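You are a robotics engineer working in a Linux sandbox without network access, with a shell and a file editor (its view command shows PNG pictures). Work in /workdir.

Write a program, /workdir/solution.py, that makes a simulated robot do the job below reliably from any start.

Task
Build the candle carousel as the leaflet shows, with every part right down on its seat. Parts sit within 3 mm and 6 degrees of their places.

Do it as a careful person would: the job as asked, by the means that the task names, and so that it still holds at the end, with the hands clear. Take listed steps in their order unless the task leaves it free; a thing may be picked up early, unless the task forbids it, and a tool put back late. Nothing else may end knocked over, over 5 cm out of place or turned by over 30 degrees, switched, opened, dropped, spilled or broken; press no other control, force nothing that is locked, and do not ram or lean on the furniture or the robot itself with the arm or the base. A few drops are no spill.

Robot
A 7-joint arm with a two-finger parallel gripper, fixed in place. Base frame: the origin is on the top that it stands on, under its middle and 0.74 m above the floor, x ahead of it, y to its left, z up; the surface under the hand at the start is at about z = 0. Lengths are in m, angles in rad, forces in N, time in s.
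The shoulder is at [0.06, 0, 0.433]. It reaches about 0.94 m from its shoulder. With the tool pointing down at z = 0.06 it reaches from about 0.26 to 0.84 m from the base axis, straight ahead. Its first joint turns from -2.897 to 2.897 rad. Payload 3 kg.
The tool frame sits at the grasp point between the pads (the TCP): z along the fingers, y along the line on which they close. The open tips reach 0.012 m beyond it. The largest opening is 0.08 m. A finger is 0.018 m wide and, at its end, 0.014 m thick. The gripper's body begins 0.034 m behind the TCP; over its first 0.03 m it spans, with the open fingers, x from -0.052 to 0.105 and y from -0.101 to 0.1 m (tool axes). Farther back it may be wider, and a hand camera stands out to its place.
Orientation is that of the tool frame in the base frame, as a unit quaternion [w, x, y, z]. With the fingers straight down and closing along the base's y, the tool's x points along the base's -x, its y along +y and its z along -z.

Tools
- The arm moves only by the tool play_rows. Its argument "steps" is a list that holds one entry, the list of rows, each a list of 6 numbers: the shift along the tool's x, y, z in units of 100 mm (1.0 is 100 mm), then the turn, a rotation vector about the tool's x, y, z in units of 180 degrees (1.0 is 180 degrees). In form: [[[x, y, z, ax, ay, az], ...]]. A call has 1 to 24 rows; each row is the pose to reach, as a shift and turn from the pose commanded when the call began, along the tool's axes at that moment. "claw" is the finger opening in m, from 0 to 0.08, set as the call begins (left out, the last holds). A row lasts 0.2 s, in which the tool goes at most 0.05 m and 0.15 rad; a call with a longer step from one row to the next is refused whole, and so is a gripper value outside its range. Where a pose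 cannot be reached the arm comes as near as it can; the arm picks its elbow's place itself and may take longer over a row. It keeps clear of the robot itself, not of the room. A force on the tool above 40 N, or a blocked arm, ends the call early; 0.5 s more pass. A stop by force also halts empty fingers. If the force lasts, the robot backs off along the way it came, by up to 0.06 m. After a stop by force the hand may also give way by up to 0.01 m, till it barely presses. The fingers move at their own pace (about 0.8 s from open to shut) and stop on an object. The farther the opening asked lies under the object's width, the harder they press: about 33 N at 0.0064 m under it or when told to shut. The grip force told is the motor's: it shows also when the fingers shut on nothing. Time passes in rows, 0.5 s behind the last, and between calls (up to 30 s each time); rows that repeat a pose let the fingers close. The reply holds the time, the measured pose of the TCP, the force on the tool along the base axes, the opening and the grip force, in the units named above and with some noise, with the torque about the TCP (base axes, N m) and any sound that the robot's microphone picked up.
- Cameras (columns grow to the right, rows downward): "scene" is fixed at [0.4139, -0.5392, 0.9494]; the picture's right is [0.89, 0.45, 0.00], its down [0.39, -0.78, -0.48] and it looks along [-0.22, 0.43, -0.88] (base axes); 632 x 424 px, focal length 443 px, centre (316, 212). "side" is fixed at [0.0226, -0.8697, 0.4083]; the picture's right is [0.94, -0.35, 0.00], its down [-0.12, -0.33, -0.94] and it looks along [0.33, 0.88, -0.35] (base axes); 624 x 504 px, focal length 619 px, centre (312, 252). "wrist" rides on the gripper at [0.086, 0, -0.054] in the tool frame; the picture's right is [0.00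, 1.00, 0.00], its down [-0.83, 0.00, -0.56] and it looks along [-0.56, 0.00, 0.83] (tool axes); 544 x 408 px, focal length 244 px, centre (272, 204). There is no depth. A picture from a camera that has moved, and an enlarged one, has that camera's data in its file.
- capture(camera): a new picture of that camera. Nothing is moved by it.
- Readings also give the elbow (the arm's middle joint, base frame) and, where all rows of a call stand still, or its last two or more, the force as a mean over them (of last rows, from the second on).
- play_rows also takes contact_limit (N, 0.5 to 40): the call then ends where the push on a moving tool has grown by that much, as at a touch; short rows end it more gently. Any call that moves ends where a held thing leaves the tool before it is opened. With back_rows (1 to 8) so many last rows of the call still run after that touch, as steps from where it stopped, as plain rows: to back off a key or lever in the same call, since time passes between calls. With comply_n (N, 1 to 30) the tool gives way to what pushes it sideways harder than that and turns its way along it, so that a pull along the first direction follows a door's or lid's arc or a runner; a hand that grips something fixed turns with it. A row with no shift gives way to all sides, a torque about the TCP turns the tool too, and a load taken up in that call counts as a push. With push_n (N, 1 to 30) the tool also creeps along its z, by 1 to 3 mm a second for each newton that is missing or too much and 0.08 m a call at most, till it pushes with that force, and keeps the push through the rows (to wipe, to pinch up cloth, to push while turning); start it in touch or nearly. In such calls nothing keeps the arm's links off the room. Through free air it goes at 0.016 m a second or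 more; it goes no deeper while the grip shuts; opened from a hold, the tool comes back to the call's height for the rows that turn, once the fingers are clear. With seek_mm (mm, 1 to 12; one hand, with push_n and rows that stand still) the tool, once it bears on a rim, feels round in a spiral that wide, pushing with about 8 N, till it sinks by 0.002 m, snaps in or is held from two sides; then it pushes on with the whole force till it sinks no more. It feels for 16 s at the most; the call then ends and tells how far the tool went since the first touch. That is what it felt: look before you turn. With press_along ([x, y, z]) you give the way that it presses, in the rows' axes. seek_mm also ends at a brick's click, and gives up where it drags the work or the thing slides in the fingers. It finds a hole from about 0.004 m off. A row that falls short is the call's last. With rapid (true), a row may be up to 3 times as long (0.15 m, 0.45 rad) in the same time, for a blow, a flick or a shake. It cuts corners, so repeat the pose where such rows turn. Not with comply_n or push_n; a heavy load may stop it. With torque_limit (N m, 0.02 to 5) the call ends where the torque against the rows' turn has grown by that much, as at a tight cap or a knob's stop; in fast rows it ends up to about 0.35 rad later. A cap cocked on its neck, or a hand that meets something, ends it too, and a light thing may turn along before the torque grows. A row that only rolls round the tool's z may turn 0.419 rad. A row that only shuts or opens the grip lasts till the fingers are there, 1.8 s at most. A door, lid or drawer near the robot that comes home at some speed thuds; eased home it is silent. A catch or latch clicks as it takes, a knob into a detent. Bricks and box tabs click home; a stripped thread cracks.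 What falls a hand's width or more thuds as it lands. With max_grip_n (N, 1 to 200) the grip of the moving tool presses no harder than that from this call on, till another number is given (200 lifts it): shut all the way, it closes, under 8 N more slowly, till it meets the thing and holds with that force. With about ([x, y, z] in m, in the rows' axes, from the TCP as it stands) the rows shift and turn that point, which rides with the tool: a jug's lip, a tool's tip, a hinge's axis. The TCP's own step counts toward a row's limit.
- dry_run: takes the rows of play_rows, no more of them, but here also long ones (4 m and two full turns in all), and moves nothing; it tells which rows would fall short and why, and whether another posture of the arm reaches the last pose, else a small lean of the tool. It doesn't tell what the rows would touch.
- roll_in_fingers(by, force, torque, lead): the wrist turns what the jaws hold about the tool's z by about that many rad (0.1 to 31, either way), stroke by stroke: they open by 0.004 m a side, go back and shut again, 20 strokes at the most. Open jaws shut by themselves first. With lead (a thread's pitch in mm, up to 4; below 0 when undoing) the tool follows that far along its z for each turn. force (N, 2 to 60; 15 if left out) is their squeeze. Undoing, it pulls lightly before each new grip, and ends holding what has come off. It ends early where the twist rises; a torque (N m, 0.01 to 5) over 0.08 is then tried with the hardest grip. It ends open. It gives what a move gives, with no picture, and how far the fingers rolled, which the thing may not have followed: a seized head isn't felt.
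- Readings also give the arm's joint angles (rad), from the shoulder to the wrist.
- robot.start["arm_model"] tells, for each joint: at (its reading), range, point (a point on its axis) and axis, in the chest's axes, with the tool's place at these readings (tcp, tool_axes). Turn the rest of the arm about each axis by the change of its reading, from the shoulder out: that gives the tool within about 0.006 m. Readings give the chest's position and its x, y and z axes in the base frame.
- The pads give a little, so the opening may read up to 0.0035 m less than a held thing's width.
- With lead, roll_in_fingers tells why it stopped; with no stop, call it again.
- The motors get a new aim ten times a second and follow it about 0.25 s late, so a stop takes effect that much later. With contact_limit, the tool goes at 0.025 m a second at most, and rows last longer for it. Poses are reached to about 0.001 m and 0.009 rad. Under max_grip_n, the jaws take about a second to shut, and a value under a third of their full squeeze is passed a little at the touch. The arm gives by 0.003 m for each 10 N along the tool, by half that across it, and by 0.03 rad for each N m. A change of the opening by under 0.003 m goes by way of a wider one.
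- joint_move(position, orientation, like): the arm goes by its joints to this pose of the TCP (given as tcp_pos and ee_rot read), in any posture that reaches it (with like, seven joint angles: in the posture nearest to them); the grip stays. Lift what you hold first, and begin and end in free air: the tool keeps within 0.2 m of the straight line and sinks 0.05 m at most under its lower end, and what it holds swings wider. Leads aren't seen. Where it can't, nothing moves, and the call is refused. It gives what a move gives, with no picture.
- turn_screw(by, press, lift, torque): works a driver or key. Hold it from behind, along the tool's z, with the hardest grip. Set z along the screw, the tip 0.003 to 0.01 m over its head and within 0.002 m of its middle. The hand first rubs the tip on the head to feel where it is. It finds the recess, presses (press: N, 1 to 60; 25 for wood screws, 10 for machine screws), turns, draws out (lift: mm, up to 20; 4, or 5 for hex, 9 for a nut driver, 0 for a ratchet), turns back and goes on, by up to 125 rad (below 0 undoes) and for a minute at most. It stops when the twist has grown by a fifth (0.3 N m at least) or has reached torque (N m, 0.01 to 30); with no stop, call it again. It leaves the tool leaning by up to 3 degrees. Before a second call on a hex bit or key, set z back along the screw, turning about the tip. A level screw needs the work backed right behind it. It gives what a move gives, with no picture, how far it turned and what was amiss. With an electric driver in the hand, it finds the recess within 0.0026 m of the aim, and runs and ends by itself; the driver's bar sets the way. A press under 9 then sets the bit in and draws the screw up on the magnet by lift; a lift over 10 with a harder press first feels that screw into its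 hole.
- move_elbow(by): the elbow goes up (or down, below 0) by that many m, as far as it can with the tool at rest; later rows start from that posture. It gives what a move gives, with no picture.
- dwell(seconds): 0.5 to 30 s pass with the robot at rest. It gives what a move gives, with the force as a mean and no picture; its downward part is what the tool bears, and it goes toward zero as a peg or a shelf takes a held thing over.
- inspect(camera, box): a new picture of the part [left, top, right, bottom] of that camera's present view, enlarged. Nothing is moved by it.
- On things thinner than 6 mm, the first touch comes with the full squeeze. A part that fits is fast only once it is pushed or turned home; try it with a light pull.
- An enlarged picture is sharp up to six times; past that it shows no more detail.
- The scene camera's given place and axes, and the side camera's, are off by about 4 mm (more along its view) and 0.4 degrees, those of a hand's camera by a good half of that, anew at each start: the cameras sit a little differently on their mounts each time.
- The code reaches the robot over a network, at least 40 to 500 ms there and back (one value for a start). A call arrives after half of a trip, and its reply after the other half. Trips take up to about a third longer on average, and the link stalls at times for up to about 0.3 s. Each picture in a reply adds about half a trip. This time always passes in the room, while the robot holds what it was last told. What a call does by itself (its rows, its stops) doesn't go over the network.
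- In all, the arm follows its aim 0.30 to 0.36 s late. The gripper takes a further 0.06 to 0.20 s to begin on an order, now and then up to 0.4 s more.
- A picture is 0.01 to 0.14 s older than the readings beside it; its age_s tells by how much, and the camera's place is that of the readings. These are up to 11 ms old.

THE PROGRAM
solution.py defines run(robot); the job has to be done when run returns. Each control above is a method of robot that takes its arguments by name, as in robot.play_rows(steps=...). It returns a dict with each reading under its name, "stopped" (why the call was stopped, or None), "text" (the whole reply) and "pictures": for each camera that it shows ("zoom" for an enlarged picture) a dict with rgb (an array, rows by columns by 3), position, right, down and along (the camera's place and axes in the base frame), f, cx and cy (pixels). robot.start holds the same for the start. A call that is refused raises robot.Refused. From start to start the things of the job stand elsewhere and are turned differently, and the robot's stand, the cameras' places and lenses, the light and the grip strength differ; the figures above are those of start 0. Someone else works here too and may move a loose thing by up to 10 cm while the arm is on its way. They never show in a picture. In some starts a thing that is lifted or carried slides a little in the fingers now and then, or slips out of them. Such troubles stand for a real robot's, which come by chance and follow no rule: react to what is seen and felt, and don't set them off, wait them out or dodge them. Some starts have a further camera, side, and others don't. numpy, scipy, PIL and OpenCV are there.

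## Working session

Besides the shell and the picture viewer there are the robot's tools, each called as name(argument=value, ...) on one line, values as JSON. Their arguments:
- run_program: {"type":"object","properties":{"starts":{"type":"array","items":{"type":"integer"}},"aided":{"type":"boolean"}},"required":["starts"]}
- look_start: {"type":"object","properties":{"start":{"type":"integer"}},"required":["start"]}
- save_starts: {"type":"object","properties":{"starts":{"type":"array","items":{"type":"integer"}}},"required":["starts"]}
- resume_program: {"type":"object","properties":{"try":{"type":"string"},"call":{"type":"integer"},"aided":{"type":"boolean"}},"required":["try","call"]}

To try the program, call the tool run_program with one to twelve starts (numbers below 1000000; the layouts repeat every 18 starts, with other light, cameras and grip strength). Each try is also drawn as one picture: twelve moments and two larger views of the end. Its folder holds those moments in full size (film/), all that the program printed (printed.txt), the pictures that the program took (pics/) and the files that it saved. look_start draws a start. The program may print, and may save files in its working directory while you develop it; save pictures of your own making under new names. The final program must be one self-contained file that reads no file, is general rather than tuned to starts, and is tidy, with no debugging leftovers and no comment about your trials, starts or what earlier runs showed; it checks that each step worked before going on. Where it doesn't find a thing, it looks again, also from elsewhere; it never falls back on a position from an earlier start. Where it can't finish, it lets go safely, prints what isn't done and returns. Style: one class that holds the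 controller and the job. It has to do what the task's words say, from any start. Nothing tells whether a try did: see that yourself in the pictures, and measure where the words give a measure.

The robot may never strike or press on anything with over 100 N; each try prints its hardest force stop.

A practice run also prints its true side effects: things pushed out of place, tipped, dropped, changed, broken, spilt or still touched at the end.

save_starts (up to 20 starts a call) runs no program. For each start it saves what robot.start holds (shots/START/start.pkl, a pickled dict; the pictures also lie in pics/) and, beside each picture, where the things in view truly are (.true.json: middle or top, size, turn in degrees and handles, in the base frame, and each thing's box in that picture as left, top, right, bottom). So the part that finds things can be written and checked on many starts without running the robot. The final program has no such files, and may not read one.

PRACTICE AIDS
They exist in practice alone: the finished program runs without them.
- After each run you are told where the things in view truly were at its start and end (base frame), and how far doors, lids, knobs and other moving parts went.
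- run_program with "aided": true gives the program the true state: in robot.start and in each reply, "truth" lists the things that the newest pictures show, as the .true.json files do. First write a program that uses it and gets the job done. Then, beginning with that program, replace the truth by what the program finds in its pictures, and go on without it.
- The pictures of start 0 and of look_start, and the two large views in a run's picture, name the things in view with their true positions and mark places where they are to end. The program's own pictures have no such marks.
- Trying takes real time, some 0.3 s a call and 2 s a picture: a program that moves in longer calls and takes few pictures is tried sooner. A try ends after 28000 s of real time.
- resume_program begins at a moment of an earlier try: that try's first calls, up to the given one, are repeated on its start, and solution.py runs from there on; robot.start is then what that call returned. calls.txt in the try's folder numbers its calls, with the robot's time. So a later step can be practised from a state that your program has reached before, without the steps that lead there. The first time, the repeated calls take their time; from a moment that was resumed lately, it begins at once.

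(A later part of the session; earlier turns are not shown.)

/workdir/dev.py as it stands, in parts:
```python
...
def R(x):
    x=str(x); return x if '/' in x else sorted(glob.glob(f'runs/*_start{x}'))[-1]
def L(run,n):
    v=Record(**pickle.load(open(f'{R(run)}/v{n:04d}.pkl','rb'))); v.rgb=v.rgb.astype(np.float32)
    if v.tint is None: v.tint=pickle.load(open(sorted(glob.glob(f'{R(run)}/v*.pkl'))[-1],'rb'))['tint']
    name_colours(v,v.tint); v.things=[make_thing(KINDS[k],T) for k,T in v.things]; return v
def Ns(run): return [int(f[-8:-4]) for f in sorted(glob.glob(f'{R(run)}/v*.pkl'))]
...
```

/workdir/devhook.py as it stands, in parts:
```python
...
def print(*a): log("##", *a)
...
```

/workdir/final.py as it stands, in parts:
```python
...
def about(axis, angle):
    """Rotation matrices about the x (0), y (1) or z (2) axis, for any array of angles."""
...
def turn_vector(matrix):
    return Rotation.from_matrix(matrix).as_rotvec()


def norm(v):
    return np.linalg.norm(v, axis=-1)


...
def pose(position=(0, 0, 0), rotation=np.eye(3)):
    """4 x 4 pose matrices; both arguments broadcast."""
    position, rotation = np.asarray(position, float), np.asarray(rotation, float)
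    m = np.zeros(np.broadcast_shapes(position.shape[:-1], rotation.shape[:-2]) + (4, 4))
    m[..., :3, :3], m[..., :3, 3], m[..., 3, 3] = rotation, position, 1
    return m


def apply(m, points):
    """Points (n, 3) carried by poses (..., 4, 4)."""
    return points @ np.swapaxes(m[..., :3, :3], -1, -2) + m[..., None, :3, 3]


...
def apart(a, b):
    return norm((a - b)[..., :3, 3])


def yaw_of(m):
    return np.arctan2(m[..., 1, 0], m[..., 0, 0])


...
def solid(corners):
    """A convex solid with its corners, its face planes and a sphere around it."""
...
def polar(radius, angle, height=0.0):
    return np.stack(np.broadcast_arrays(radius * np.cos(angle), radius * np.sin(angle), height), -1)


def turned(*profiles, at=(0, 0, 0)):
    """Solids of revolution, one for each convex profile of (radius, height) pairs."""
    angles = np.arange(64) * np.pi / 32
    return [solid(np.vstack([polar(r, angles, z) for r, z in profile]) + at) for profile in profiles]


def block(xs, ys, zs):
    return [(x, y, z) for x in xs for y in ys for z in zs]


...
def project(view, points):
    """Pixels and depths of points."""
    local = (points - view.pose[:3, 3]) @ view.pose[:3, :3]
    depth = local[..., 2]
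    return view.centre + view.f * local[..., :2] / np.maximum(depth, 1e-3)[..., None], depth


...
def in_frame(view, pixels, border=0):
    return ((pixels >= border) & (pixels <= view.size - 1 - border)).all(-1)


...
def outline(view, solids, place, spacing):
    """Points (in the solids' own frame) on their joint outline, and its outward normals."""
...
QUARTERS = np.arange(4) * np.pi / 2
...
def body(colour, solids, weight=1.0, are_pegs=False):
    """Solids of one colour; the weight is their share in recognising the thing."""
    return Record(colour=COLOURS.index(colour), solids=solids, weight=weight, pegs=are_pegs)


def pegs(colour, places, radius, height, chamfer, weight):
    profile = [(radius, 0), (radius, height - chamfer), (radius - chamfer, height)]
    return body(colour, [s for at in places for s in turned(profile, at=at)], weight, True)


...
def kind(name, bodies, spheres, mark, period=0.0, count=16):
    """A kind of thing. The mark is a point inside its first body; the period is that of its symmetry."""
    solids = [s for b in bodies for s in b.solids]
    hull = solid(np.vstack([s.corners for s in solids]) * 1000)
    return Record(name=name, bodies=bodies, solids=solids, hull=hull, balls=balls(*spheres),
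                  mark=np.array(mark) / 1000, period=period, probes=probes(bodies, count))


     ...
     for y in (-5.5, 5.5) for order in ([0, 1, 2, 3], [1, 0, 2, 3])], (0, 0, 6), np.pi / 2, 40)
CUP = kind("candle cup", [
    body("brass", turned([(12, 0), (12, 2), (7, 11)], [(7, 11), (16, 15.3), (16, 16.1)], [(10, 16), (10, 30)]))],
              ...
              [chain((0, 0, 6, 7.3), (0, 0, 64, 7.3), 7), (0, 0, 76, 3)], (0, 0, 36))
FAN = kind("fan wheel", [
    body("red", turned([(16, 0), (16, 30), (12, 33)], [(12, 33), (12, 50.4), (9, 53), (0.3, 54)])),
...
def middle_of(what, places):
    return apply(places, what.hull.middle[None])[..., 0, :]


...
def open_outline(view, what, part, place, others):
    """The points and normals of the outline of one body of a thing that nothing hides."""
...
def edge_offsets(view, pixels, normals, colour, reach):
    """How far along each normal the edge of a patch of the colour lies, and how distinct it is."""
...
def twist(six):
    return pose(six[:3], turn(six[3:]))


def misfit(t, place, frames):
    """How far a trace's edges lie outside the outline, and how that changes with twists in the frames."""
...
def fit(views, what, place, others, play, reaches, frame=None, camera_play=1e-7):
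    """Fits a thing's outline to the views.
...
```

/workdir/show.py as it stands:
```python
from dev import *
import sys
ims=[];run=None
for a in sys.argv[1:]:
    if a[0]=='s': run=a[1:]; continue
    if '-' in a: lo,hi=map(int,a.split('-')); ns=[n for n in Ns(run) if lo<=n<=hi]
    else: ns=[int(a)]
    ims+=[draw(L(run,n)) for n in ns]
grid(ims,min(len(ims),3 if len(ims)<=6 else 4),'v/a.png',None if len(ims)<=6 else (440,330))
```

```bash
cd /workdir && sed 's/doubt([^)]*)//; s/ q\[.*//; s/candle cup/cup/' runs/014_start0/log.txt | sed -n '13,400p' | cut -c1-150 | head -190
```

```text
   31 see cup  0.86/293 d(0.8 2.2 0.8) z0.8  err(1.8 -0.8 0.8)
## site [0.356 0.089 0.   ] 0.8287713787264952 1.3955125180130064 3
31 t=48 REACH base at (276.1 69.4 0.4) cost 0.7 lean 20 yaw -135 out(0.0 0.0 60.0)
   35 see base  0.97/1049 d(-0.1 -0.3 0.3) z0.7  err(0.9 -0.8 0.2) dyaw 0.0
   37 see base  0.96/487 d(-0.4 0.1 0.3) z1.0  err(0.5 -0.9 0.5) dyaw -0.0
## drag gap 0.0744 [0.2, -0.1, -4.7]
   42 see base  0.94/470 d(-1.2 0.2 0.2) z0.7  err(0.8 -0.6 0.2) dyaw 0.5
42 t=76 REACH turntable at (196.4 -159.8 -1.0) cost 0.0 lean 48 yaw 138 out(0.0 0.0 58.0)
   46 see turntable  0.98/320 d(0.5 0.5 0.1) z-1.0  err(1.9 -0.3 -1.5) dyaw 0.6
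   48 see turntable  0.98/122 d(-0.6 -0.5 0.2) z-0.8  err(1.4 -0.7 -1.3) dyaw 0.0
   54 hold 1.00/147 d(-0.9 -0.5 -14.4) rot(-3.5 -2.2 -11.4)  err(0.6 -0.0 -0.1) tilt 1 dyaw -0.3
   54 see base  0.94/381 d(0.4 0.3 -1.1) z-0.4  err(1.2 -0.5 -0.9) dyaw 0.6
54 PLACE turntable gap 4.3 holdy -0.7 cost 0.0 lean 48 yaw 170 out(0.0 0.0 63.0)
   57 hold 0.99/157 d(-0.0 0.1 0.1) rot(4.1 4.9 2.4)  err(0.9 -0.8 -0.5) dyaw -0.4
   57 see base  0.94/353 d(0.3 -0.3 0.8) z0.4  err(1.5 -0.7 -0.1) dyaw 0.4
##    short -2.8 [-0.3, -0.3, 1.3]
   62 see base  0.92/561 d(0.3 0.1 -0.4) z-0.0  err(1.7 -0.5 -0.5) dyaw 0.5
   62 see turntable  0.98/247 d(-0.0 0.3 -1.5) z24.5  err(1.0 -0.2 -1.0) dyaw -0.5
62 t=101 REACH gnome at (48.0 363.0 0.2) cost 1.9 lean 55 yaw -30 out(0.0 0.0 58.0)
   66 see gnome  1.00/390 d(0.2 -0.1 -0.3) z-0.1  err(0.2 -0.1 -0.1)
   68 see gnome  0.81/186 d(0.3 0.2 -0.1) z-0.3  err(0.5 0.1 -0.3)
   74 hold 0.99/363 d(-0.7 2.4 -0.4) rot(7.1 1.1 -56.7)  err(1.0 -0.0 0.8) tilt 1
   74 see base  0.90/548 d(-0.6 -0.1 -0.9) z-0.9  err(1.2 -0.6 -1.4) dyaw 0.4
   74 see turntable  0.91/203 d(-0.2 -0.0 0.9) z24.5  err(1.8 -0.8 -1.0) dyaw 0.3
74 PLACE gnome gap 25.2 holdy -0.9 cost 1.0 lean 55 yaw -41 out(-15.9 13.5 54.9)
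   77 hold 0.96/364 d(0.0 0.0 -0.4) rot(-1.2 -0.1 -0.4)  err(1.2 -0.8 0.6)
   77 see base  0.79/398 d(-0.2 0.2 1.2) z0.3  err(1.1 -0.5 -0.2) dyaw 0.4
   77 see turntable  1.00/90 d(0.1 -0.0 -1.6) z24.1  err(0.7 0.3 -1.4) dyaw -1.2
##    short -2.5 [0.0, 1.0, 1.5]
   82 see turntable  0.95/566 d(-0.2 -0.5 0.9) z25.0  err(0.7 -0.5 -0.5) dyaw 0.1
   82 see gnome  1.00/301 d(0.4 -0.1 -1.4) z42.5  err(0.5 -0.7 0.5)
82 t=128 REACH fir tree at (217.4 505.9 1.8) cost 0.9 lean -35 yaw 135 out(0.0 0.0 58.0)
   87 see fir tree  0.99/448 d(0.1 -0.9 -1.6) z0.2  err(0.4 -1.0 0.2)
   89 see fir tree  0.97/266 d(0.4 -0.4 0.9) z1.1  err(0.8 -1.4 1.1)
   95 hold 0.99/459 d(1.9 -0.1 -0.3) rot(-4.5 -5.0 -9.5)  err(0.5 -0.1 0.8)
   95 see base  0.74/483 d(0.8 -0.7 -1.2) z-0.9  err(1.9 -1.3 -1.4) dyaw 0.5
   95 see turntable  0.94/229 d(-1.0 1.6 -0.8) z23.0  err(0.9 -0.2 -2.5) dyaw -0.5
95 PLACE fir tree gap 22.1 holdy -0.7 cost 0.1 lean -35 yaw -42 out(10.0 -9.1 57.9)
   98 hold 0.99/460 d(-0.0 -0.0 0.0) rot(-0.3 -0.2 -0.2)  err(0.9 0.1 0.7)
   98 see base  0.75/623 d(0.1 0.4 0.7) z-0.1  err(1.8 -0.8 -0.6) dyaw 0.5
   98 see turntable  0.98/192 d(0.3 -0.6 0.1) z23.8  err(0.9 0.0 -1.7) dyaw -0.4
##    short 0.0 [0.8, -1.1, 0.7]
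   103 see turntable  0.95/827 d(-0.5 0.4 -0.7) z23.1  err(0.2 0.3 -2.4) dyaw -0.1
   103 see fir tree  0.98/430 d(0.0 0.0 -0.1) z42.1  err(0.7 0.2 0.1)
103 t=160 REACH pillar at (371.2 280.2 13.0) cost 0.0 lean 40 yaw 145 out(0.0 0.0 60.0)
   108 see rack  0.94/1198 d(0.5 0.2 0.5) z1.4  
   108 see pillar  1.00/256 d(-0.2 -0.4 0.2) z13.6  err(1.4 -1.0 1.1)
   110 see pillar  0.99/222 d(-0.4 -0.0 0.1) z13.7  err(1.0 -1.1 1.2)
   116 hold 0.98/331 d(0.2 -0.8 -0.4) rot(4.0 1.0 1.7)  err(0.5 -0.5 1.8)
   116 see base  0.91/544 d(-1.2 0.8 -0.6) z-0.7  err(0.8 -0.1 -1.2) dyaw 0.3
116 PLACE pillar gap 15.5 holdy -0.5 cost 0.0 lean 40 yaw -160 out(0.0 0.0 64.0)
   119 hold 0.98/331 d(0.0 -0.0 -0.2) rot(-0.6 0.5 0.1)  err(0.8 -0.6 2.2) tilt 1
   119 see base  0.91/776 d(0.2 -0.2 0.6) z-0.1  err(0.8 -0.2 -0.6) dyaw 0.4
##    short 0.2 [-0.9, -0.1, 1.1]
   124 see base  0.89/863 d(-0.4 -0.4 -0.5) z-0.7  err(0.7 -0.6 -1.2) dyaw 0.4
   124 see pillar  0.98/249 d(0.7 -0.1 1.9) z24.6  err(1.2 -0.6 1.1)
124 t=190 REACH pillar at (363.5 329.7 13.5) cost 0.1 lean 40 yaw 145 out(0.0 0.0 60.0)
   129 see rack  0.94/926 d(-0.0 0.1 -0.1) z1.3  
   129 see pillar  0.98/251 d(-0.3 0.0 0.1) z13.6  err(1.1 -0.1 1.1)
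   131 see pillar  0.97/227 d(-0.2 0.1 0.1) z13.6  err(0.9 -0.2 1.1)
   137 hold 0.91/333 d(1.1 -0.5 -0.2) rot(2.2 -2.3 1.7)  err(1.0 -0.9 2.4)
   137 see base  0.90/715 d(0.5 -0.2 0.5) z-0.1  err(1.0 -0.7 -0.6) dyaw 0.3
137 PLACE pillar gap 15.4 holdy -0.6 cost 0.0 lean 40 yaw -116 out(0.0 0.0 64.0)
   140 hold 0.98/332 d(0.1 0.1 -0.1) rot(1.3 -0.8 0.1)  err(0.6 -1.0 1.6)
   140 see base  0.90/953 d(0.3 -0.2 -0.9) z-1.0  err(1.2 -0.8 -1.5) dyaw 0.3
##    short 1.8 [-0.9, 0.9, 0.4]
##    short 1.8 [-1.1, 0.2, -0.8]
   146 see base  0.85/1042 d(-0.1 -0.1 -0.3) z-1.3  err(1.1 -0.8 -1.8) dyaw 0.1
   146 see pillar  0.98/253 d(-0.3 0.2 2.3) z24.6  err(1.0 -0.8 1.1)
146 t=217 REACH pillar at (355.2 379.1 13.4) cost 0.1 lean 78 yaw 160 out(0.0 0.0 60.0)
   151 see rack  0.92/602 d(0.1 0.1 -0.3) z1.1  
   151 see pillar  0.98/277 d(0.1 -0.0 0.2) z13.3  err(1.2 -0.9 0.8)
   153 see pillar  0.96/206 d(0.0 -0.0 0.4) z13.7  err(1.3 -0.9 1.2)
   160 hold 0.99/277 d(-0.9 0.1 -0.3) rot(3.0 -1.0 0.6)  err(0.8 -1.2 2.4)
   160 see base  0.92/589 d(0.1 -0.3 1.7) z0.4  err(1.2 -1.3 -0.1) dyaw -0.1
160 PLACE pillar gap 15.2 holdy -0.3 cost 0.2 lean 78 yaw 94 out(0.0 0.0 64.0)
   163 hold 1.00/276 d(-0.1 0.0 -0.1) rot(-0.1 0.4 -0.0)  err(1.1 -1.7 2.7)
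   163 see base  0.88/752 d(0.2 -0.0 0.1) z0.6  err(1.3 -1.3 0.1) dyaw -0.1
##    short -0.2 [-0.2, 1.6, 0.5]
   168 see base  0.89/739 d(-0.1 0.6 -0.8) z-0.2  err(1.4 -0.8 -0.7) dyaw 0.3
   168 see pillar  0.98/255 d(0.5 -0.6 0.4) z24.2  err(0.9 -1.3 0.7)
168 t=247 REACH pillar at (347.2 428.5 13.2) cost 0.0 lean 40 yaw -126 out(0.0 0.0 60.0)
   174 see rack  0.93/771 d(-0.2 -0.2 1.1) z2.2  
   174 see pillar  0.98/261 d(-0.1 0.4 -0.4) z13.7  err(0.7 -0.4 1.2)
   176 see pillar  1.00/222 d(0.1 -0.3 -0.2) z13.5  err(0.6 -0.8 1.0)
   182 hold 1.00/337 d(0.5 -0.3 -0.1) rot(-0.9 2.4 0.4)  err(0.2 -0.5 2.0)
   182 see base  0.95/971 d(-0.4 0.2 0.9) z0.7  err(0.9 -0.6 0.2) dyaw 0.2
182 PLACE pillar gap 15.5 holdy -0.5 cost 0.0 lean 40 yaw 124 out(0.0 0.0 64.0)
   185 hold 1.00/335 d(0.1 -0.1 -0.2) rot(-0.2 -0.6 0.5)  err(0.4 -0.1 2.5)
   185 see base  0.92/1376 d(-0.4 0.1 -0.7) z-0.0  err(0.5 -0.5 -0.5) dyaw -0.0
##    short 0.2 [0.2, 0.2, 0.8]
   190 see base  0.85/1319 d(0.6 0.2 -1.6) z-1.6  err(1.2 -0.4 -2.1) dyaw 0.5
   190 see pillar  0.96/249 d(0.0 -0.1 2.3) z24.2  err(1.4 -0.3 0.7)
190 t=277 REACH top cross at (220.5 284.5 0.6) cost 2.0 lean 20 yaw -48 out(-4.7 5.2 57.4)
   195 see top cross  0.97/378 d(-0.0 -0.2 0.4) z1.0  
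   197 see top cross  0.95/220 d(0.2 -0.4 0.1) z1.1  
   203 hold 0.97/395 d(1.8 -0.5 -0.5) rot(-0.2 -6.9 -0.5)  
   203 see base  0.89/565 d(0.0 -0.1 1.3) z-0.4  err(1.2 -0.5 -0.9) dyaw 0.4
203 PLACE top cross gap 20.8 holdy -0.6 cost 0.0 lean 20 yaw -175 out(0.0 0.0 87.0)
   206 hold 0.97/394 d(0.1 -0.0 -0.1) rot(-0.2 0.1 -0.5)  
   206 see base  0.92/542 d(-0.1 -0.3 -0.1) z-0.5  err(1.1 -0.8 -1.0) dyaw 0.3
##    short 19.2 [0.2, 0.0, -0.1]
207 PLACE top cross gap 20.8 holdy -0.7 cost 0.0 lean 20 yaw -175 out(0.0 0.0 87.0)
   210 hold 0.95/392 d(0.0 -0.0 -0.0) rot(-0.4 -0.4 1.1)  
   210 see base  0.96/642 d(-0.3 0.1 0.8) z0.3  err(0.8 -0.6 -0.2) dyaw 0.3
##    short -0.3 [-1.0, -0.5, 1.1]
   215 see base  0.92/1229 d(0.5 0.0 -0.0) z0.3  err(1.3 -0.6 -0.2) dyaw 0.3
   215 see top cross  0.93/374 d(0.1 0.1 -0.3) z139.0  
215 t=312 REACH cup at (331.5 -79.1 0.0) cost 0.0 lean -26 yaw -30 out(15.2 -8.8 54.0)
   220 see cup  0.96/305 d(-1.0 0.0 0.3) z0.4  err(0.5 -0.1 0.4)
   222 see cup  0.99/200 d(-0.3 0.2 0.3) z0.6  err(0.2 0.2 0.6)
   227 hold 0.97/267 d(0.6 1.0 0.6) rot(8.5 -1.1 0.4)  err(1.1 -0.8 0.6)
   227 see base  0.80/1102 d(0.7 -0.7 -0.5) z-0.3  err(2.1 -1.5 -0.8) dyaw 0.6
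227 PLACE cup gap 19.1 holdy -0.9 cost 0.0 lean -26 yaw -56 out(11.1 -16.4 55.4)
   230 hold 0.94/269 d(-0.2 0.3 -0.1) rot(3.7 5.5 0.3)  err(1.0 -0.5 0.8)
   230 see base  0.85/715 d(-0.1 -0.1 0.6) z0.3  err(2.0 -1.4 -0.2) dyaw 0.4
##    short 7.4 [0.1, -0.9, 0.1]
   234 hold 0.97/264 d(-1.0 1.0 -0.0) rot(35.1 36.2 -5.6)  err(0.4 -0.4 0.9) tilt 2
   234 see base  0.83/740 d(-0.1 0.8 -0.7) z-0.4  err(1.7 -0.8 -0.9) dyaw 0.3
##    short 0.0 [-0.8, -0.2, 0.2]
   239 see base  0.80/1280 d(0.2 0.6 -1.5) z-1.9  err(1.8 -0.0 -2.4) dyaw 0.1
   239 see cup  0.97/296 d(-0.1 -0.1 0.3) z23.7  err(0.9 -0.0 0.7)
239 t=345 REACH cup at (200.8 -271.8 0.8) cost 0.0 lean 40 yaw 120 out(0.0 0.0 58.0)
   244 see cup  1.00/259 d(-0.5 -0.2 0.1) z0.9  err(1.3 -1.0 0.9)
   246 see cup  1.00/135 d(-0.2 -0.2 -0.6) z0.3  err(1.1 -1.2 0.3)
   !! 247 play_rows stopped in row 1: the force on the tool passed its limit at 40 N (the readings are from after the stop); the commanded pose is now
   253 hold 1.00/121 d(1.5 -2.3 0.1) rot(-13.1 -12.1 2.7)  err(1.4 -0.7 1.4) tilt 2
   253 see base FAIL 0.23/890 d(-1.3 -0.4 1.9) z-0.0  err(1.8 -0.0 -2.4) dyaw 0.1
## Trying again: the base is not seen at its place.
   263 see base  0.91/2891 d(-1.0 -0.5 1.9) z0.0  err(1.1 -0.7 -0.5) dyaw 0.4
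   266 hold 1.00/122 d(-0.1 0.0 0.0) rot(2.1 2.4 -1.5)  err(1.4 -0.8 1.0) tilt 1
   266 see base FAIL 0.26/848 d(-0.3 0.2 -0.5) z-0.5  err(1.1 -0.7 -0.5) dyaw 0.4
## Trying again: the base is not seen at its place.
   276 see base  0.89/2889 d(0.1 0.1 0.4) z0.4  err(1.2 -0.5 -0.1) dyaw 0.4
   279 hold 1.00/121 d(-0.0 0.0 -0.0) rot(1.0 2.0 -0.1)  err(0.9 -0.8 1.0) tilt 1
279 PLACE cup gap 18.5 holdy -0.9 cost 0.0 lean 40 yaw -120 out(0.0 0.0 52.0)
   282 hold 1.00/120 d(-0.0 -0.0 -0.0) rot(0.5 1.6 0.6)  err(1.0 -0.0 1.0) tilt 1
##    short 0.3 [0.8, -0.1, 0.3]
   287 see cup  1.00/263 d(-0.4 -1.2 0.7) z0.7  err(0.7 -0.8 0.7)
287 t=416 REACH cup at (525.7 250.2 0.7) cost 0.0 lean 48 yaw -120 out(0.0 0.0 58.0)
   291 see cup  1.00/267 d(0.0 0.2 0.1) z0.8  err(0.7 -0.6 0.8)
   293 see cup  1.00/132 d(0.1 -0.3 -0.7) z0.2  err(0.9 -0.9 0.2)
## Trying again: the cup was not caught by the fingers.
   305 see cup  0.89/221 d(0.8 -0.6 -0.9) z-0.7  err(0.7 -0.5 -0.7)
305 t=446 REACH cup at (526.7 249.5 -0.7) cost 0.0 lean 48 yaw -120 out(0.0 0.0 58.0)
   309 see cup  1.00/268 d(0.0 0.4 1.6) z0.8  err(0.7 -0.2 0.8)
   311 see cup  1.00/134 d(0.1 -0.2 -0.4) z0.4  err(0.8 -0.4 0.4)
   316 hold 0.99/123 d(1.2 -1.0 0.2) rot(-7.1 -7.6 2.2)  err(1.0 -0.8 1.0)
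   316 see base  0.86/1020 d(-0.1 0.1 -0.0) z0.4  err(1.1 -0.5 -0.1) dyaw 0.4
316 PLACE cup gap 19.2 holdy -0.7 cost 0.0 lean 48 yaw -161 out(17.2 6.1 56.1)
   319 hold 1.00/124 d(-0.0 -0.1 0.4) rot(-2.5 -1.8 1.1)  err(1.4 -0.9 1.1) tilt 1
   319 see base  0.91/1418 d(0.4 -0.2 0.1) z0.5  err(1.4 -0.6 0.0) dyaw 0.4
##    short -0.6 [0.3, -0.2, 1.2]
   324 see base  0.45/1222 d(-0.1 0.3 -0.3) z0.2  err(1.3 -0.4 -0.3) dyaw -9.6
   324 see cup FAIL 0.36/182 d(-0.1 2.8 0.9) z25.5  err(12.1 -12.4 1.6)
## Trying again: the cup is not seen at its place.
   333 see cup FAIL 0.28/239 d(2.2 0.9 -0.4) z24.3  err(12.1 -12.4 1.6)
   355 see cup  0.78/226 d(0.5 -0.3 0.4) z0.4  err(1.5 -2.3 0.4)
355 t=512 REACH cup at (104.9 -300.6 1.1) cost 0.0 lean 48 yaw 105 out(0.0 0.0 58.0)
   360 see cup  1.00/267 d(-0.4 -0.0 0.3) z1.4  err(1.5 -0.6 1.4)
   362 see cup  1.00/134 d(-0.2 0.3 -0.2) z1.2  err(1.3 -0.3 1.2)
   369 hold 1.00/119 d(1.6 -2.6 -0.4) rot(-20.7 -10.7 2.9)  err(1.3 -0.9 1.5)
   369 see base  0.83/943 d(-0.2 -0.2 0.4) z0.7  err(1.2 -0.6 0.2) dyaw 0.3
369 PLACE cup gap 18.7 holdy -1.1 cost 0.0 lean 48 yaw -156 out(0.0 0.0 60.0)
   372 hold 0.96/119 d(-0.1 -0.0 0.0) rot(2.6 1.7 0.0)  err(0.7 -1.0 1.6) tilt 1
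   372 see base  0.89/1062 d(-0.0 -0.0 0.4) z1.0  err(1.3 -0.6 0.5) dyaw 0.4
##    short 28.5 [0.1, 1.1, 1.3]
   376 hold 0.97/120 d(-0.0 -0.0 -0.1) rot(3.3 2.0 0.6)  err(1.3 -1.2 1.6) tilt 1
   376 see base  0.86/1078 d(0.1 -0.1 0.1) z1.1  err(1.4 -0.8 0.6) dyaw 0.3
##    short 28.1 [-0.1, 0.4, 0.9]
   380 hold 0.97/120 d(-0.0 0.1 -0.0) rot(4.2 2.0 0.6)  err(1.5 -0.8 1.6) tilt 1
   380 see base  0.87/1087 d(0.1 0.1 -0.1) z1.0  err(1.5 -0.7 0.5) dyaw 0.4
##    short 28.1 [0.3, -0.7, 0.8]
   384 hold 0.97/120 d(0.1 0.0 0.1) rot(3.7 1.1 0.4)  err(0.7 -0.5 1.6) tilt 1
   384 see base FAIL 0.37/1145 d(-0.3 0.0 -0.6) z0.4  err(1.5 -0.7 0.5) dyaw 0.4
## Trying again: the base is not seen at its place.
   395 see base  0.89/2879 d(-0.3 0.1 -0.9) z0.1  err(1.1 -0.5 -0.4) dyaw 0.3
   398 hold 0.97/120 d(-0.2 0.1 0.2) rot(2.1 1.0 0.1)  err(0.6 -0.2 0.2) tilt 2
   398 see base  0.80/1012 d(-0.6 -0.1 0.5) z0.7  err(0.6 -0.6 0.2) dyaw 0.3
398 PLACE cup gap 18.7 holdy -0.8 cost 0.0 lean 48 yaw -161 out(17.4 5.8 56.1)
   401 hold 1.00/120 d(0.1 -0.1 0.3) rot(0.5 -0.9 0.4)  err(0.7 -0.7 1.0) tilt 2
   401 see base FAIL 0.48/1138 d(0.6 0.0 -0.5) z0.2  err(0.6 -0.6 0.2) dyaw 0.3
## Trying again: the base is not seen at its place.
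   411 see base  0.90/2883 d(0.7 0.0 -0.6) z0.1  err(1.2 -0.6 -0.4) dyaw 0.4
   414 hold 0.97/120 d(-0.2 0.0 -0.4) rot(-0.5 2.3 -0.4)  err(0.6 -0.0 0.7) tilt 3
   414 see base  0.82/1015 d(-0.2 0.2 0.3) z0.4  err(1.0 -0.4 -0.1) dyaw 0.8
414 PLACE cup gap 18.7 holdy -0.8 cost 0.0 lean 48 yaw -161 out(17.4 5.9 56.1)
   417 hold 1.00/120 d(0.1 -0.0 0.1) rot(-0.3 -0.9 1.2)  err(1.1 -0.6 0.9) tilt 2
   417 see base FAIL 0.48/1145 d(0.2 -0.2 -0.1) z0.3  err(1.0 -0.4 -0.1) dyaw 0.8
## Trying again: the base is not seen at its place.
```

View /workdir/runs/014_start0/film.png

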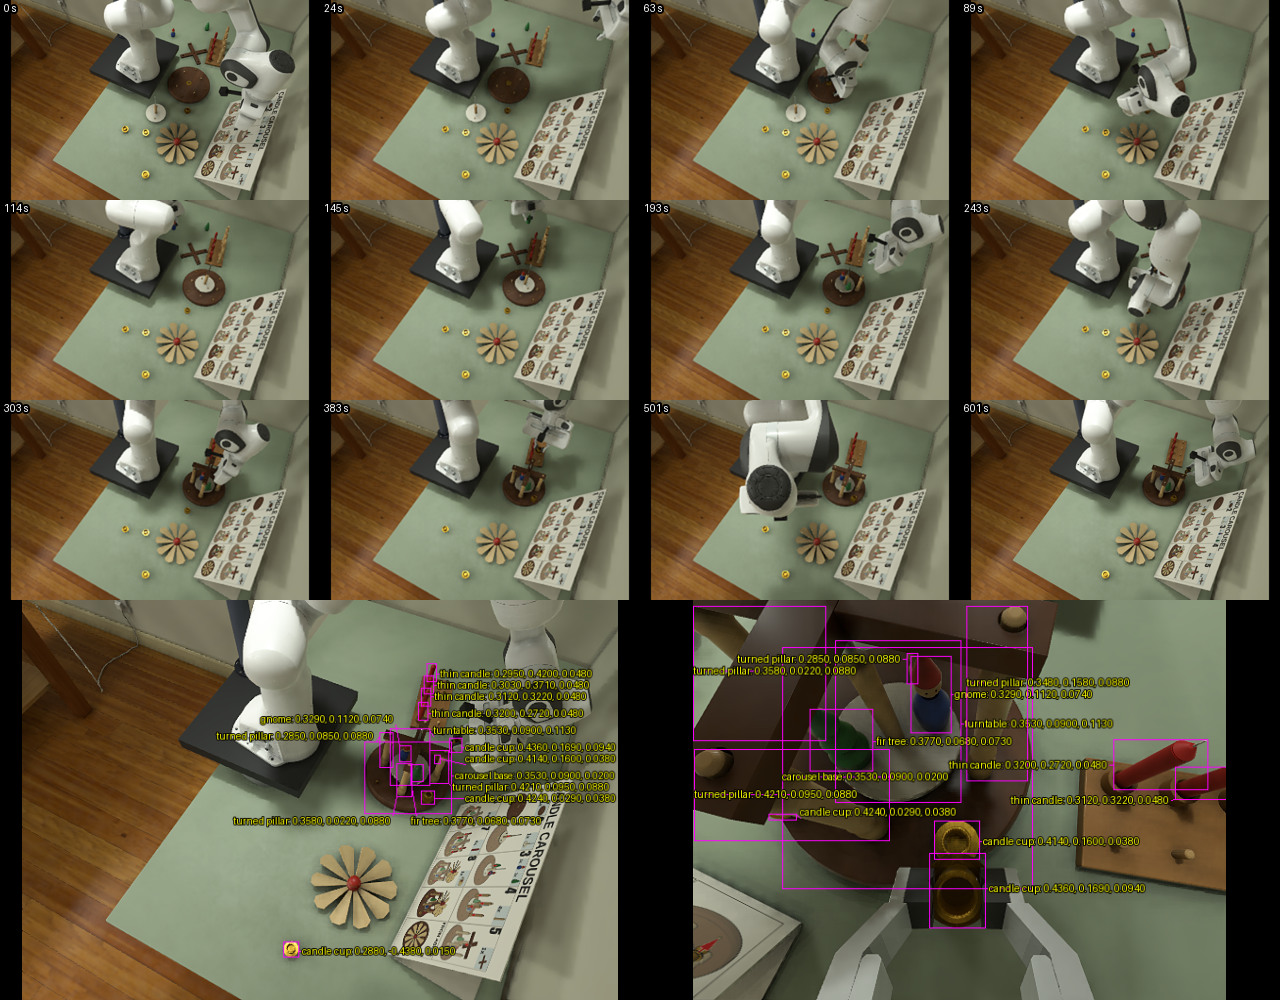

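```bash
cd /workdir && sed -n '245,249p;292,297p' runs/014_start0/calls.txt | cut -c1-260; python - <<'EOF'
from dev import *
seen=set()
for n in Ns(0):
    d=pickle.load(open(f'{R(0)}/v{n:04d}.pkl','rb'))
    for x in d['truth']:
        k=(x['name'],tuple(x['foot_top_z']))
        if k not in seen and not any(d['held']): seen.add(k); print(n,{a:b for a,b in x.items() if a in('name','size','foot_top_z')})
print(x)
EOF
python show.py s0 48 54 230 246 253 324
```

```text
245 356.1 s play_rows
246 356.1 s capture
247 357.2 s play_rows
248 359.7 s play_rows
249 362.0 s joint_move
292 422.6 s play_rows
293 422.7 s capture
294 423.9 s play_rows
295 425.5 s play_rows
296 428.0 s play_rows
297 429.6 s dwell
3 {'name': 'carousel base', 'size': [0.226, 0.226, 0.039], 'foot_top_z': [0.0, 0.039]}
3 {'name': 'turntable', 'size': [0.1, 0.1, 0.175], 'foot_top_z': [0.0, 0.175]}
3 {'name': 'fir tree', 'size': [0.029, 0.029, 0.062], 'foot_top_z': [0.0, 0.062]}
3 {'name': 'gnome', 'size': [0.027, 0.027, 0.064], 'foot_top_z': [0.0, 0.064]}
3 {'name': 'turned pillar', 'size': [0.022, 0.022, 0.129], 'foot_top_z': [0.012, 0.141]}
3 {'name': 'candle cup', 'size': [0.032, 0.032, 0.03], 'foot_top_z': [0.0, 0.03]}
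3 {'name': 'thin candle', 'size': [0.014, 0.014, 0.072], 'foot_top_z': [0.012, 0.084]}
61 {'name': 'turntable', 'size': [0.1, 0.1, 0.175], 'foot_top_z': [0.025, 0.2]}
81 {'name': 'gnome', 'size': [0.027, 0.027, 0.064], 'foot_top_z': [0.042, 0.106]}
102 {'name': 'fir tree', 'size': [0.029, 0.029, 0.062], 'foot_top_z': [0.042, 0.104]}
123 {'name': 'turned pillar', 'size': [0.022, 0.022, 0.129], 'foot_top_z': [0.023, 0.152]}
238 {'name': 'candle cup', 'size': [0.032, 0.032, 0.03], 'foot_top_z': [0.023, 0.053]}
{'name': 'thin candle', 'centre': [0.32, 0.272, 0.048], 'size': [0.014, 0.014, 0.072], 'yaw': -80.0, 'tilt': 0, 'foot_top_z': [0.012, 0.084]}
```

View /workdir/v/a.png

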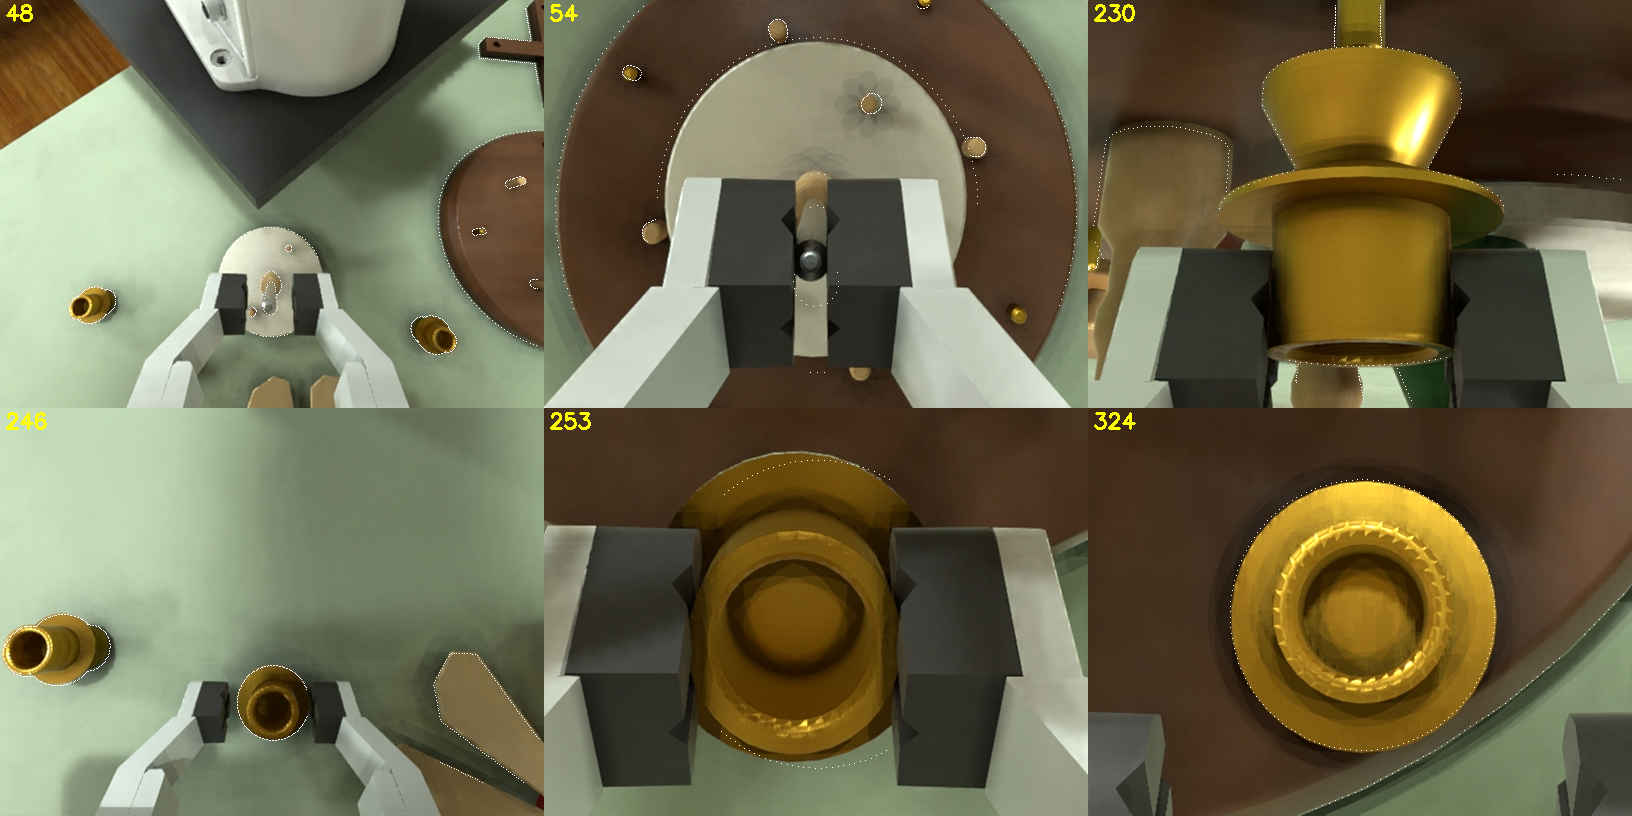

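```bash
cd /workdir && cat > geo2.py <<'EOF'
from dev import *
from scipy.spatial import cKDTree
import sys
def K(bodies): 
    so=[s for b in bodies for s in b.solids]; return Record(bodies=bodies,solids=so,hull=solid(np.vstack([s.corners for s in so])*1000))
M={}
M['base']=(lambda p:K([body("walnut", turned([(p.r0, 0), (p.r, p.z1), (p.r, p.z2), (p.rt, 23)]), 4),
    pegs("beech", polar(p.R1,QUARTERS+np.pi/4,23), p.pr, p.ph, p.pc, 0.5), pegs("brass", polar(p.R2,QUARTERS,23), p.br, p.bh, p.bc, 0.2),
    body("brass", turned([(p.wr, 23), (p.wr, 25)]), 0.5), pegs("brass", [(0, 0, 25)], 3, 14, 1, 0)]),
    dict(r0=111,r=113,z1=2.5,z2=15,rt=109,R1=68,pr=3.9,ph=14.5,pc=1.4,R2=93,br=2.9,bh=10.5,bc=1,wr=13.8))
M['turntable']=(lambda p:K([body("white", turned([(p.r, p.z0), (p.r, p.z1),(p.rt,17)], [(p.hr, 0), (p.hr, p.z0)]), 3),
    body("beech", turned([(p.sr, 17), (p.sr, p.sh)])), pegs("beech", polar(p.R,QUARTERS[::2],17), p.pr, p.ph, p.pc, 0.4),
    body("grey", turned([(p.gr, p.sh), (p.gr, p.gz), (p.gt, 175)]), 0)]),dict(r=50,z0=11,z1=16.5,rt=49.7,hr=20,sr=7,sh=94,R=33,pr=2.9,ph=10,pc=1,gr=2.5,gz=174,gt=1.5))
M['pillar']=(lambda p:K([body("beech", turned([(11, 0), (11, p.z1), (p.r2, p.z2)], [(p.r2, p.z2), (p.r, p.z3), (p.r, p.zs)],
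                         [(p.r, p.z3), (p.rb, p.z4), (p.r, p.z5)], [(p.r, p.z6), (p.rc, p.z7), (p.r, p.z8)],
                         [(p.rt, p.zs), (p.rt, p.zt), (p.re, 129)]))]),dict(z1=16.5,r2=7.6,z2=21.7,r=8,z3=26.5,zs=115,rb=9.3,z4=32.8,z5=37,z6=95,rc=9.3,z7=100.3,z8=106.5,rt=3.9,zt=127,re=2.4))
M['candle cup']=(lambda p:K([body("brass", turned([(p.r0, 0), (p.r0, p.z1), (p.r2, p.z2)], [(p.r2, p.z2), (16, p.z3), (16, p.z4)], [(p.r, p.z4), (p.r, 30)]))]),dict(r0=12,z1=2,r2=7,z2=11,z3=15.3,z4=16.1,r=10))
M['top cross']=(lambda p:K([body("walnut", [solid(block((-p.l, p.l), (-p.w, p.w), (0, p.h))), solid(block((-p.w, p.w), (-p.l, p.l), (0, p.h)))])]),dict(l=81,w=11,h=11))
M['candle']=(lambda p:K([body("red", turned([(p.r0,0),(7, p.z0), (7, p.z1), (p.r1, 72)]))]),dict(r0=6.5,z0=1,z1=66,r1=1.9))
def fanb(p):
    blade = np.vstack([block((x,), (-w, w), (-0.8, 0.8)) for x, w in ((15, p.w0), (p.x1, p.w1), (p.x2, p.w2))])
    blade = blade @ about(0, p.a/50).T + [0, 0, p.zb]
    return [solid(blade @ about(2, k * np.pi / 5).T) for k in range(10)]
M['fan wheel']=(lambda p:K([body("red", turned([(p.r, 0), (p.r, p.z1), (p.k, p.z2)], [(p.k, p.z2), (p.k, p.z3), (p.r4, p.z4), (0.3, p.z5)])),body("beech", fanb(p), 2)]),dict(r=16,z1=30,k=12,z2=33,z3=50.4,r4=9,z4=53,z5=54,w0=4,x1=87.7,w1=20.8,x2=97.7,w2=10,a=20.4,zb=19.3))
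ZS={'base':[0],'turntable':[0,25],'pillar':[12,23],'candle cup':[0,23],'top cross':[0],'candle':[12],'fan wheel':[0]}
run=sys.argv[1]; VS=[L(run,n) for n in Ns(run) if 32<n<int(sys.argv[2])]
for name in sys.argv[3:]:
    f,p0=M[name]; keys=list(p0); x0=np.array([p0[k] for k in keys],float); x=x0.copy(); mk=lambda x:f(Record(**dict(zip(keys,x))))
    obs=[]
    for v in VS:
        for t,h in zip(v.things,v.held):
            if t.kind.name==name and not h:
                z=min(ZS[name],key=lambda z:abs(z-t.pose[2,3]*1e3))
                if abs(z-t.pose[2,3]*1e3)>4: continue
                px,d=project(v,middle_of(t.kind,t.pose))
                if in_frame(v,px): obs.append((v.f/d,v,pose(np.r_[t.pose[:2,3],z/1e3+0.0003],about(2,yaw_of(t.pose))),[o for o in v.things if o is not t]))
    obs=sorted(obs,key=lambda o:-o[0])[:45]
    for it in range(3):
        k0=mk(x); ks=[mk(x+0.1*e) for e in np.eye(len(x))]; H=np.eye(len(x))/1.5**2; g=H@(x0-x); fo=[]
        for _,v,P,oth in obs:
            play=np.array([.002,.002,.0004,.003,.003,.05]); r=fit([v],k0,P,oth,play,(0.002,0.0008))
            if r.found<0.6: continue
            fo.append(r.found); A=[];B=[];y=[]; F=pose(middle_of(k0,r.pose))
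            for bi,b in enumerate(k0.bodies):
                one=Record(bodies=k0.bodies,hull=k0.hull)
                pts,nor=open_outline(v,k0,b,r.pose,oth)
                if len(pts)<6: continue
                px,d=project(v,apply(r.pose,pts)); sc=v.f/np.median(d); off,tr=edge_offsets(v,px,nor,b.colour,max(2,0.001*sc))
                t=Record(view=v,points=pts,normals=nor,edges=px+off[:,None]*nor); miss,sl=misfit(t,r.pose,[F]); noise=0.35+0.00008*sc
                J=[]
                for k in ks:
                    q=project(v,apply(r.pose,outline(v,k.bodies[bi].solids,r.pose,1.5)[0]))[0]
                    J.append(np.clip(((q[cKDTree(q).query(px)[1]]-px)*nor).sum(1)/0.1,-1.5*sc/1e3,1.5*sc/1e3))
                w=np.sqrt(tr*min(1,30/len(miss))/(1+(miss/3/noise)**2)**2)/noise
                A.append(np.array(J).T*w[:,None]);B.append(sl*w[:,None]);y.append(miss*w)
            if not A: continue
            st=np.r_[middle_of(k0,r.pose)-middle_of(k0,P),turn_vector(r.pose[:3,:3]@P[:3,:3].T)]
            A=np.vstack(A+[np.zeros((6,len(x)))]);B=np.vstack(B+[np.diag(1/play)]);y=np.r_[np.concatenate(y),-st/play]
            Q=np.linalg.qr(B)[0]; A-=Q@(Q.T@A); H+=A.T@A; g+=A.T@y
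        x+=np.linalg.solve(H,g)
    sd=np.sqrt(np.diag(np.linalg.inv(H))); print(name,len(fo),'%.3f'%np.mean(fo),' '.join('%s=%.2f(%.1f)'%a for a in zip(keys,x,sd)),flush=True)
EOF
export OMP_NUM_THREADS=1 OPENBLAS_NUM_THREADS=1; (python geo2.py 0 322 base "candle cup" "top cross" "candle" & python geo2.py 0 322 turntable pillar; wait)
```

```text
turntable 43 0.958 r=50.27(0.1) z0=10.81(0.1) z1=16.88(1.1) rt=50.35(0.0) hr=19.74(0.1) sr=6.79(0.0) sh=92.45(0.1) R=33.30(0.0) pr=2.83(0.0) ph=9.80(0.3) pc=0.64(0.2) gr=2.45(0.0) gz=175.23(0.2) gt=1.88(1.1)
base 42 0.937 r0=110.33(0.3) r=113.29(0.1) z1=2.21(0.1) z2=14.50(0.2) rt=109.36(0.0) R1=68.56(0.0) pr=3.93(0.0) ph=14.61(0.1) pc=1.60(0.1) R2=93.60(0.0) br=2.65(0.0) bh=10.15(0.1) bc=1.09(0.1) wr=13.96(0.0)
candle cup 36 0.971 r0=11.78(0.0) z1=2.16(0.2) r2=6.67(0.3) z2=11.46(0.3) z3=15.51(0.1) z4=16.10(0.1) r=9.82(0.0)
pillar 43 0.953 z1=16.57(0.1) r2=7.88(0.1) z2=21.26(0.2) r=8.10(0.0) z3=26.56(0.2) zs=115.06(0.1) rb=9.55(0.0) z4=32.77(0.1) z5=36.83(0.2) z6=94.19(0.1) rc=9.39(0.0) z7=100.27(0.1) z8=106.53(0.1) rt=4.03(0.0) zt=127.54(0.1) re=2.71(0.1)
top cross 36 0.975 l=81.47(0.1) w=10.98(0.0) h=10.14(0.1)
candle 37 0.891 r0=6.85(0.3) z0=1.77(0.3) z1=65.25(0.1) r1=1.91(0.1)
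```

```bash
cd /workdir && cat > geo3.py <<'EOF'
exec(open('geo2.py').read().split("run=sys.argv")[0])
run=sys.argv[1]; lo,hi=int(sys.argv[2]),int(sys.argv[3]); names=sys.argv[4:]
VS=[L(run,n) for n in Ns(run) if lo<=n<=hi]; ref=VS[-1]; fix=np.linalg.inv(ref.told)@ref.pose
for v in VS:
    if not v.things or v.n<33: v.things=L(run,34).things; v.held=[False]*len(v.things)
    v.f0=v.f
items=[]
for name in names:
    f,p0=M[name]; keys=list(p0); x0=np.array([p0[k] for k in keys],float)
    for i,t in enumerate(VS[0].things):
        if t.kind.name==name:
            vs=[v for v in VS if not v.held[i] and apart(v.things[i].pose,t.pose)<0.005]
            items.append(Record(name=name,f=f,keys=keys,x0=x0,x=x0.copy(),P=t.pose,vs=vs,i=i)); break
fs=0
for it in range(4):
    for v in VS: v.pose=v.told@fix; v.f=v.f0*(1+fs)
    N=8+sum(6+len(o.x) for o in items); H=np.zeros((N,N)); g=np.zeros(N); H[:8,:8]=np.diag(np.r_[[.003]*3,[.006]*3,.02,.02]**-2); c=8; res={}
    for o in items:
        mk=lambda x:o.f(Record(**dict(zip(o.keys,x)))); k0=mk(o.x); ks=[mk(o.x+0.1*e) for e in np.eye(len(o.x))]; n=6+len(o.x); o.c=c
        H[c:c+n,c:c+n]=np.diag(np.r_[[.01]*3,[.02]*3,[1.5]*len(o.x)]**-2); g[c+6:c+n]=(o.x0-o.x)/1.5**2
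        for v in o.vs:
            oth=[t for j,t in enumerate(v.things) if j!=o.i]
            for bi,b in enumerate(k0.bodies):
                pts,nor=open_outline(v,k0,b,o.P,oth)
                if len(pts)<6: continue
                px,d=project(v,apply(o.P,pts)); sc=v.f/np.median(d); off,tr=edge_offsets(v,px,nor,b.colour,max(2,0.0012*sc))
                t=Record(view=v,points=pts,normals=nor,edges=px+off[:,None]*nor); miss,sl=misfit(t,o.P,[o.P,v.pose]); noise=0.35+0.00008*sc
                A=np.zeros((len(miss),N)); A[:,:6]=-sl[:,6:]; A[:,6]=((px-v.centre)*nor).sum(1); A[:,7]=A[:,6]*(norm(px-v.centre)/v.f)**2; A[:,c:c+6]=sl[:,:6]
                for j,k in enumerate(ks):
                    q=project(v,apply(o.P,outline(v,k.bodies[bi].solids,o.P,1.5)[0]))[0]
                    if len(q): A[:,c+6+j]=np.clip(((q[cKDTree(q).query(px)[1]]-px)*nor).sum(1)/0.1,-1.5*sc/1e3,1.5*sc/1e3)
                w=tr*min(1,30/len(miss))/(1+(miss/3/noise)**2)**2/noise**2
                H+=A.T@(A*w[:,None]); g+=A.T@(miss*w); res.setdefault(o.name,[]).append(np.median(abs(miss))/sc*1e3)
        c+=n
    d=np.linalg.solve(H,g); sd=np.sqrt(np.diag(np.linalg.inv(H))); fix=fix@twist(d[:6]); fs+=d[6]
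    for o in items: o.P=o.P@twist(d[o.c:o.c+6]); o.x+=d[o.c+6:o.c+6+len(o.x)]
f0=np.linalg.inv(ref.told)@L(run,ref.n).pose
print('cam was',f0[:3,3]*1e3,turn_vector(f0[:3,:3])*1e3,'now',fix[:3,3]*1e3,turn_vector(fix[:3,:3])*1e3,'fs %.4f(%.4f) k1 %.4f(%.4f)'%(fs,sd[6],d[7],sd[7]))
for o in items: print(o.name,len(o.vs),'res %.2f'%np.median(res[o.name]),(o.P[:3,3]*1e3).round(1),(o.P[:2,2]*1e3).round(1),' '.join('%s=%.2f(%.1f)'%a for a in zip(o.keys,o.x,sd[o.c+6:])))
EOF
export OMP_NUM_THREADS=1 OPENBLAS_NUM_THREADS=1; (python geo3.py 0 0 245 base turntable "fan wheel" "top cross" & python geo3.py 0 61 245 base turntable; wait)
```

```text
cam was [ 0.6178  0.0867 -0.4946] [ 1.3436  0.4041 -4.551 ] now [ 0.841   0.4608 -0.1254] [ 3.0653 -0.4983 -3.9553] fs 0.0012(0.0002) k1 0.0003(0.0002)
base 18 res 0.28 [275.9  69.3   1.4] [-0.5  1.2] r0=111.83(0.1) r=112.50(0.1) z1=3.87(0.9) z2=14.69(0.2) rt=108.37(0.1) R1=68.07(0.0) pr=3.73(0.0) ph=14.03(0.4) pc=1.15(0.3) R2=93.05(0.0) br=2.71(0.0) bh=10.13(0.3) bc=1.95(0.3) wr=13.86(0.0)
turntable 22 res 0.36 [ 196.4 -159.3    0.8] [1.6 0.3] r=48.94(0.1) z0=10.60(0.2) z1=17.41(1.3) rt=49.87(0.0) hr=20.91(1.3) sr=6.57(0.0) sh=91.98(0.4) R=33.15(0.0) pr=2.70(0.0) ph=10.06(0.4) pc=2.18(0.4) gr=2.46(0.0) gz=173.88(0.4) gt=2.41(1.3)
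fan wheel 106 res 0.32 [ 350.6 -250.7    0. ] [1.  2.3] r=15.16(0.0) z1=30.00(0.2) k=11.48(0.1) z2=33.86(0.4) z3=49.29(0.2) r4=8.77(0.5) z4=52.36(0.3) z5=55.98(0.5) w0=4.44(0.1) x1=87.44(0.1) w1=20.96(0.0) x2=97.64(0.0) w2=10.17(0.1) a=20.75(0.1) zb=18.56(0.1)
top cross 85 res 0.21 [220.5 284.3   1.6] [-0.1  0.5] l=80.81(0.0) w=10.89(0.0) h=10.15(0.0)
cam was [ 0.6178  0.0867 -0.4946] [ 1.3436  0.4041 -4.551 ] now [0.8417 0.3891 0.454 ] [ 2.4651 -0.5889 -3.5883] fs 0.0001(0.0002) k1 -0.0005(0.0002)
base 80 res 0.28 [354.1  89.4   0.9] [-1.4  0.1] r0=109.94(0.1) r=112.57(0.0) z1=2.44(0.1) z2=14.07(0.1) rt=108.67(0.0) R1=68.02(0.0) pr=3.82(0.0) ph=14.53(0.1) pc=1.32(0.1) R2=93.07(0.0) br=2.68(0.0) bh=10.53(0.1) bc=1.79(0.1) wr=15.75(0.4)
turntable 68 res 0.19 [354.   89.4  26. ] [-0.9  1.1] r=49.98(0.0) z0=10.70(0.0) z1=16.51(0.1) rt=49.43(0.1) hr=20.23(0.1) sr=6.80(0.0) sh=91.37(0.1) R=33.11(0.1) pr=2.80(0.0) ph=11.33(0.1) pc=2.65(0.1) gr=2.45(0.0) gz=173.90(0.1) gt=1.62(0.1)
```

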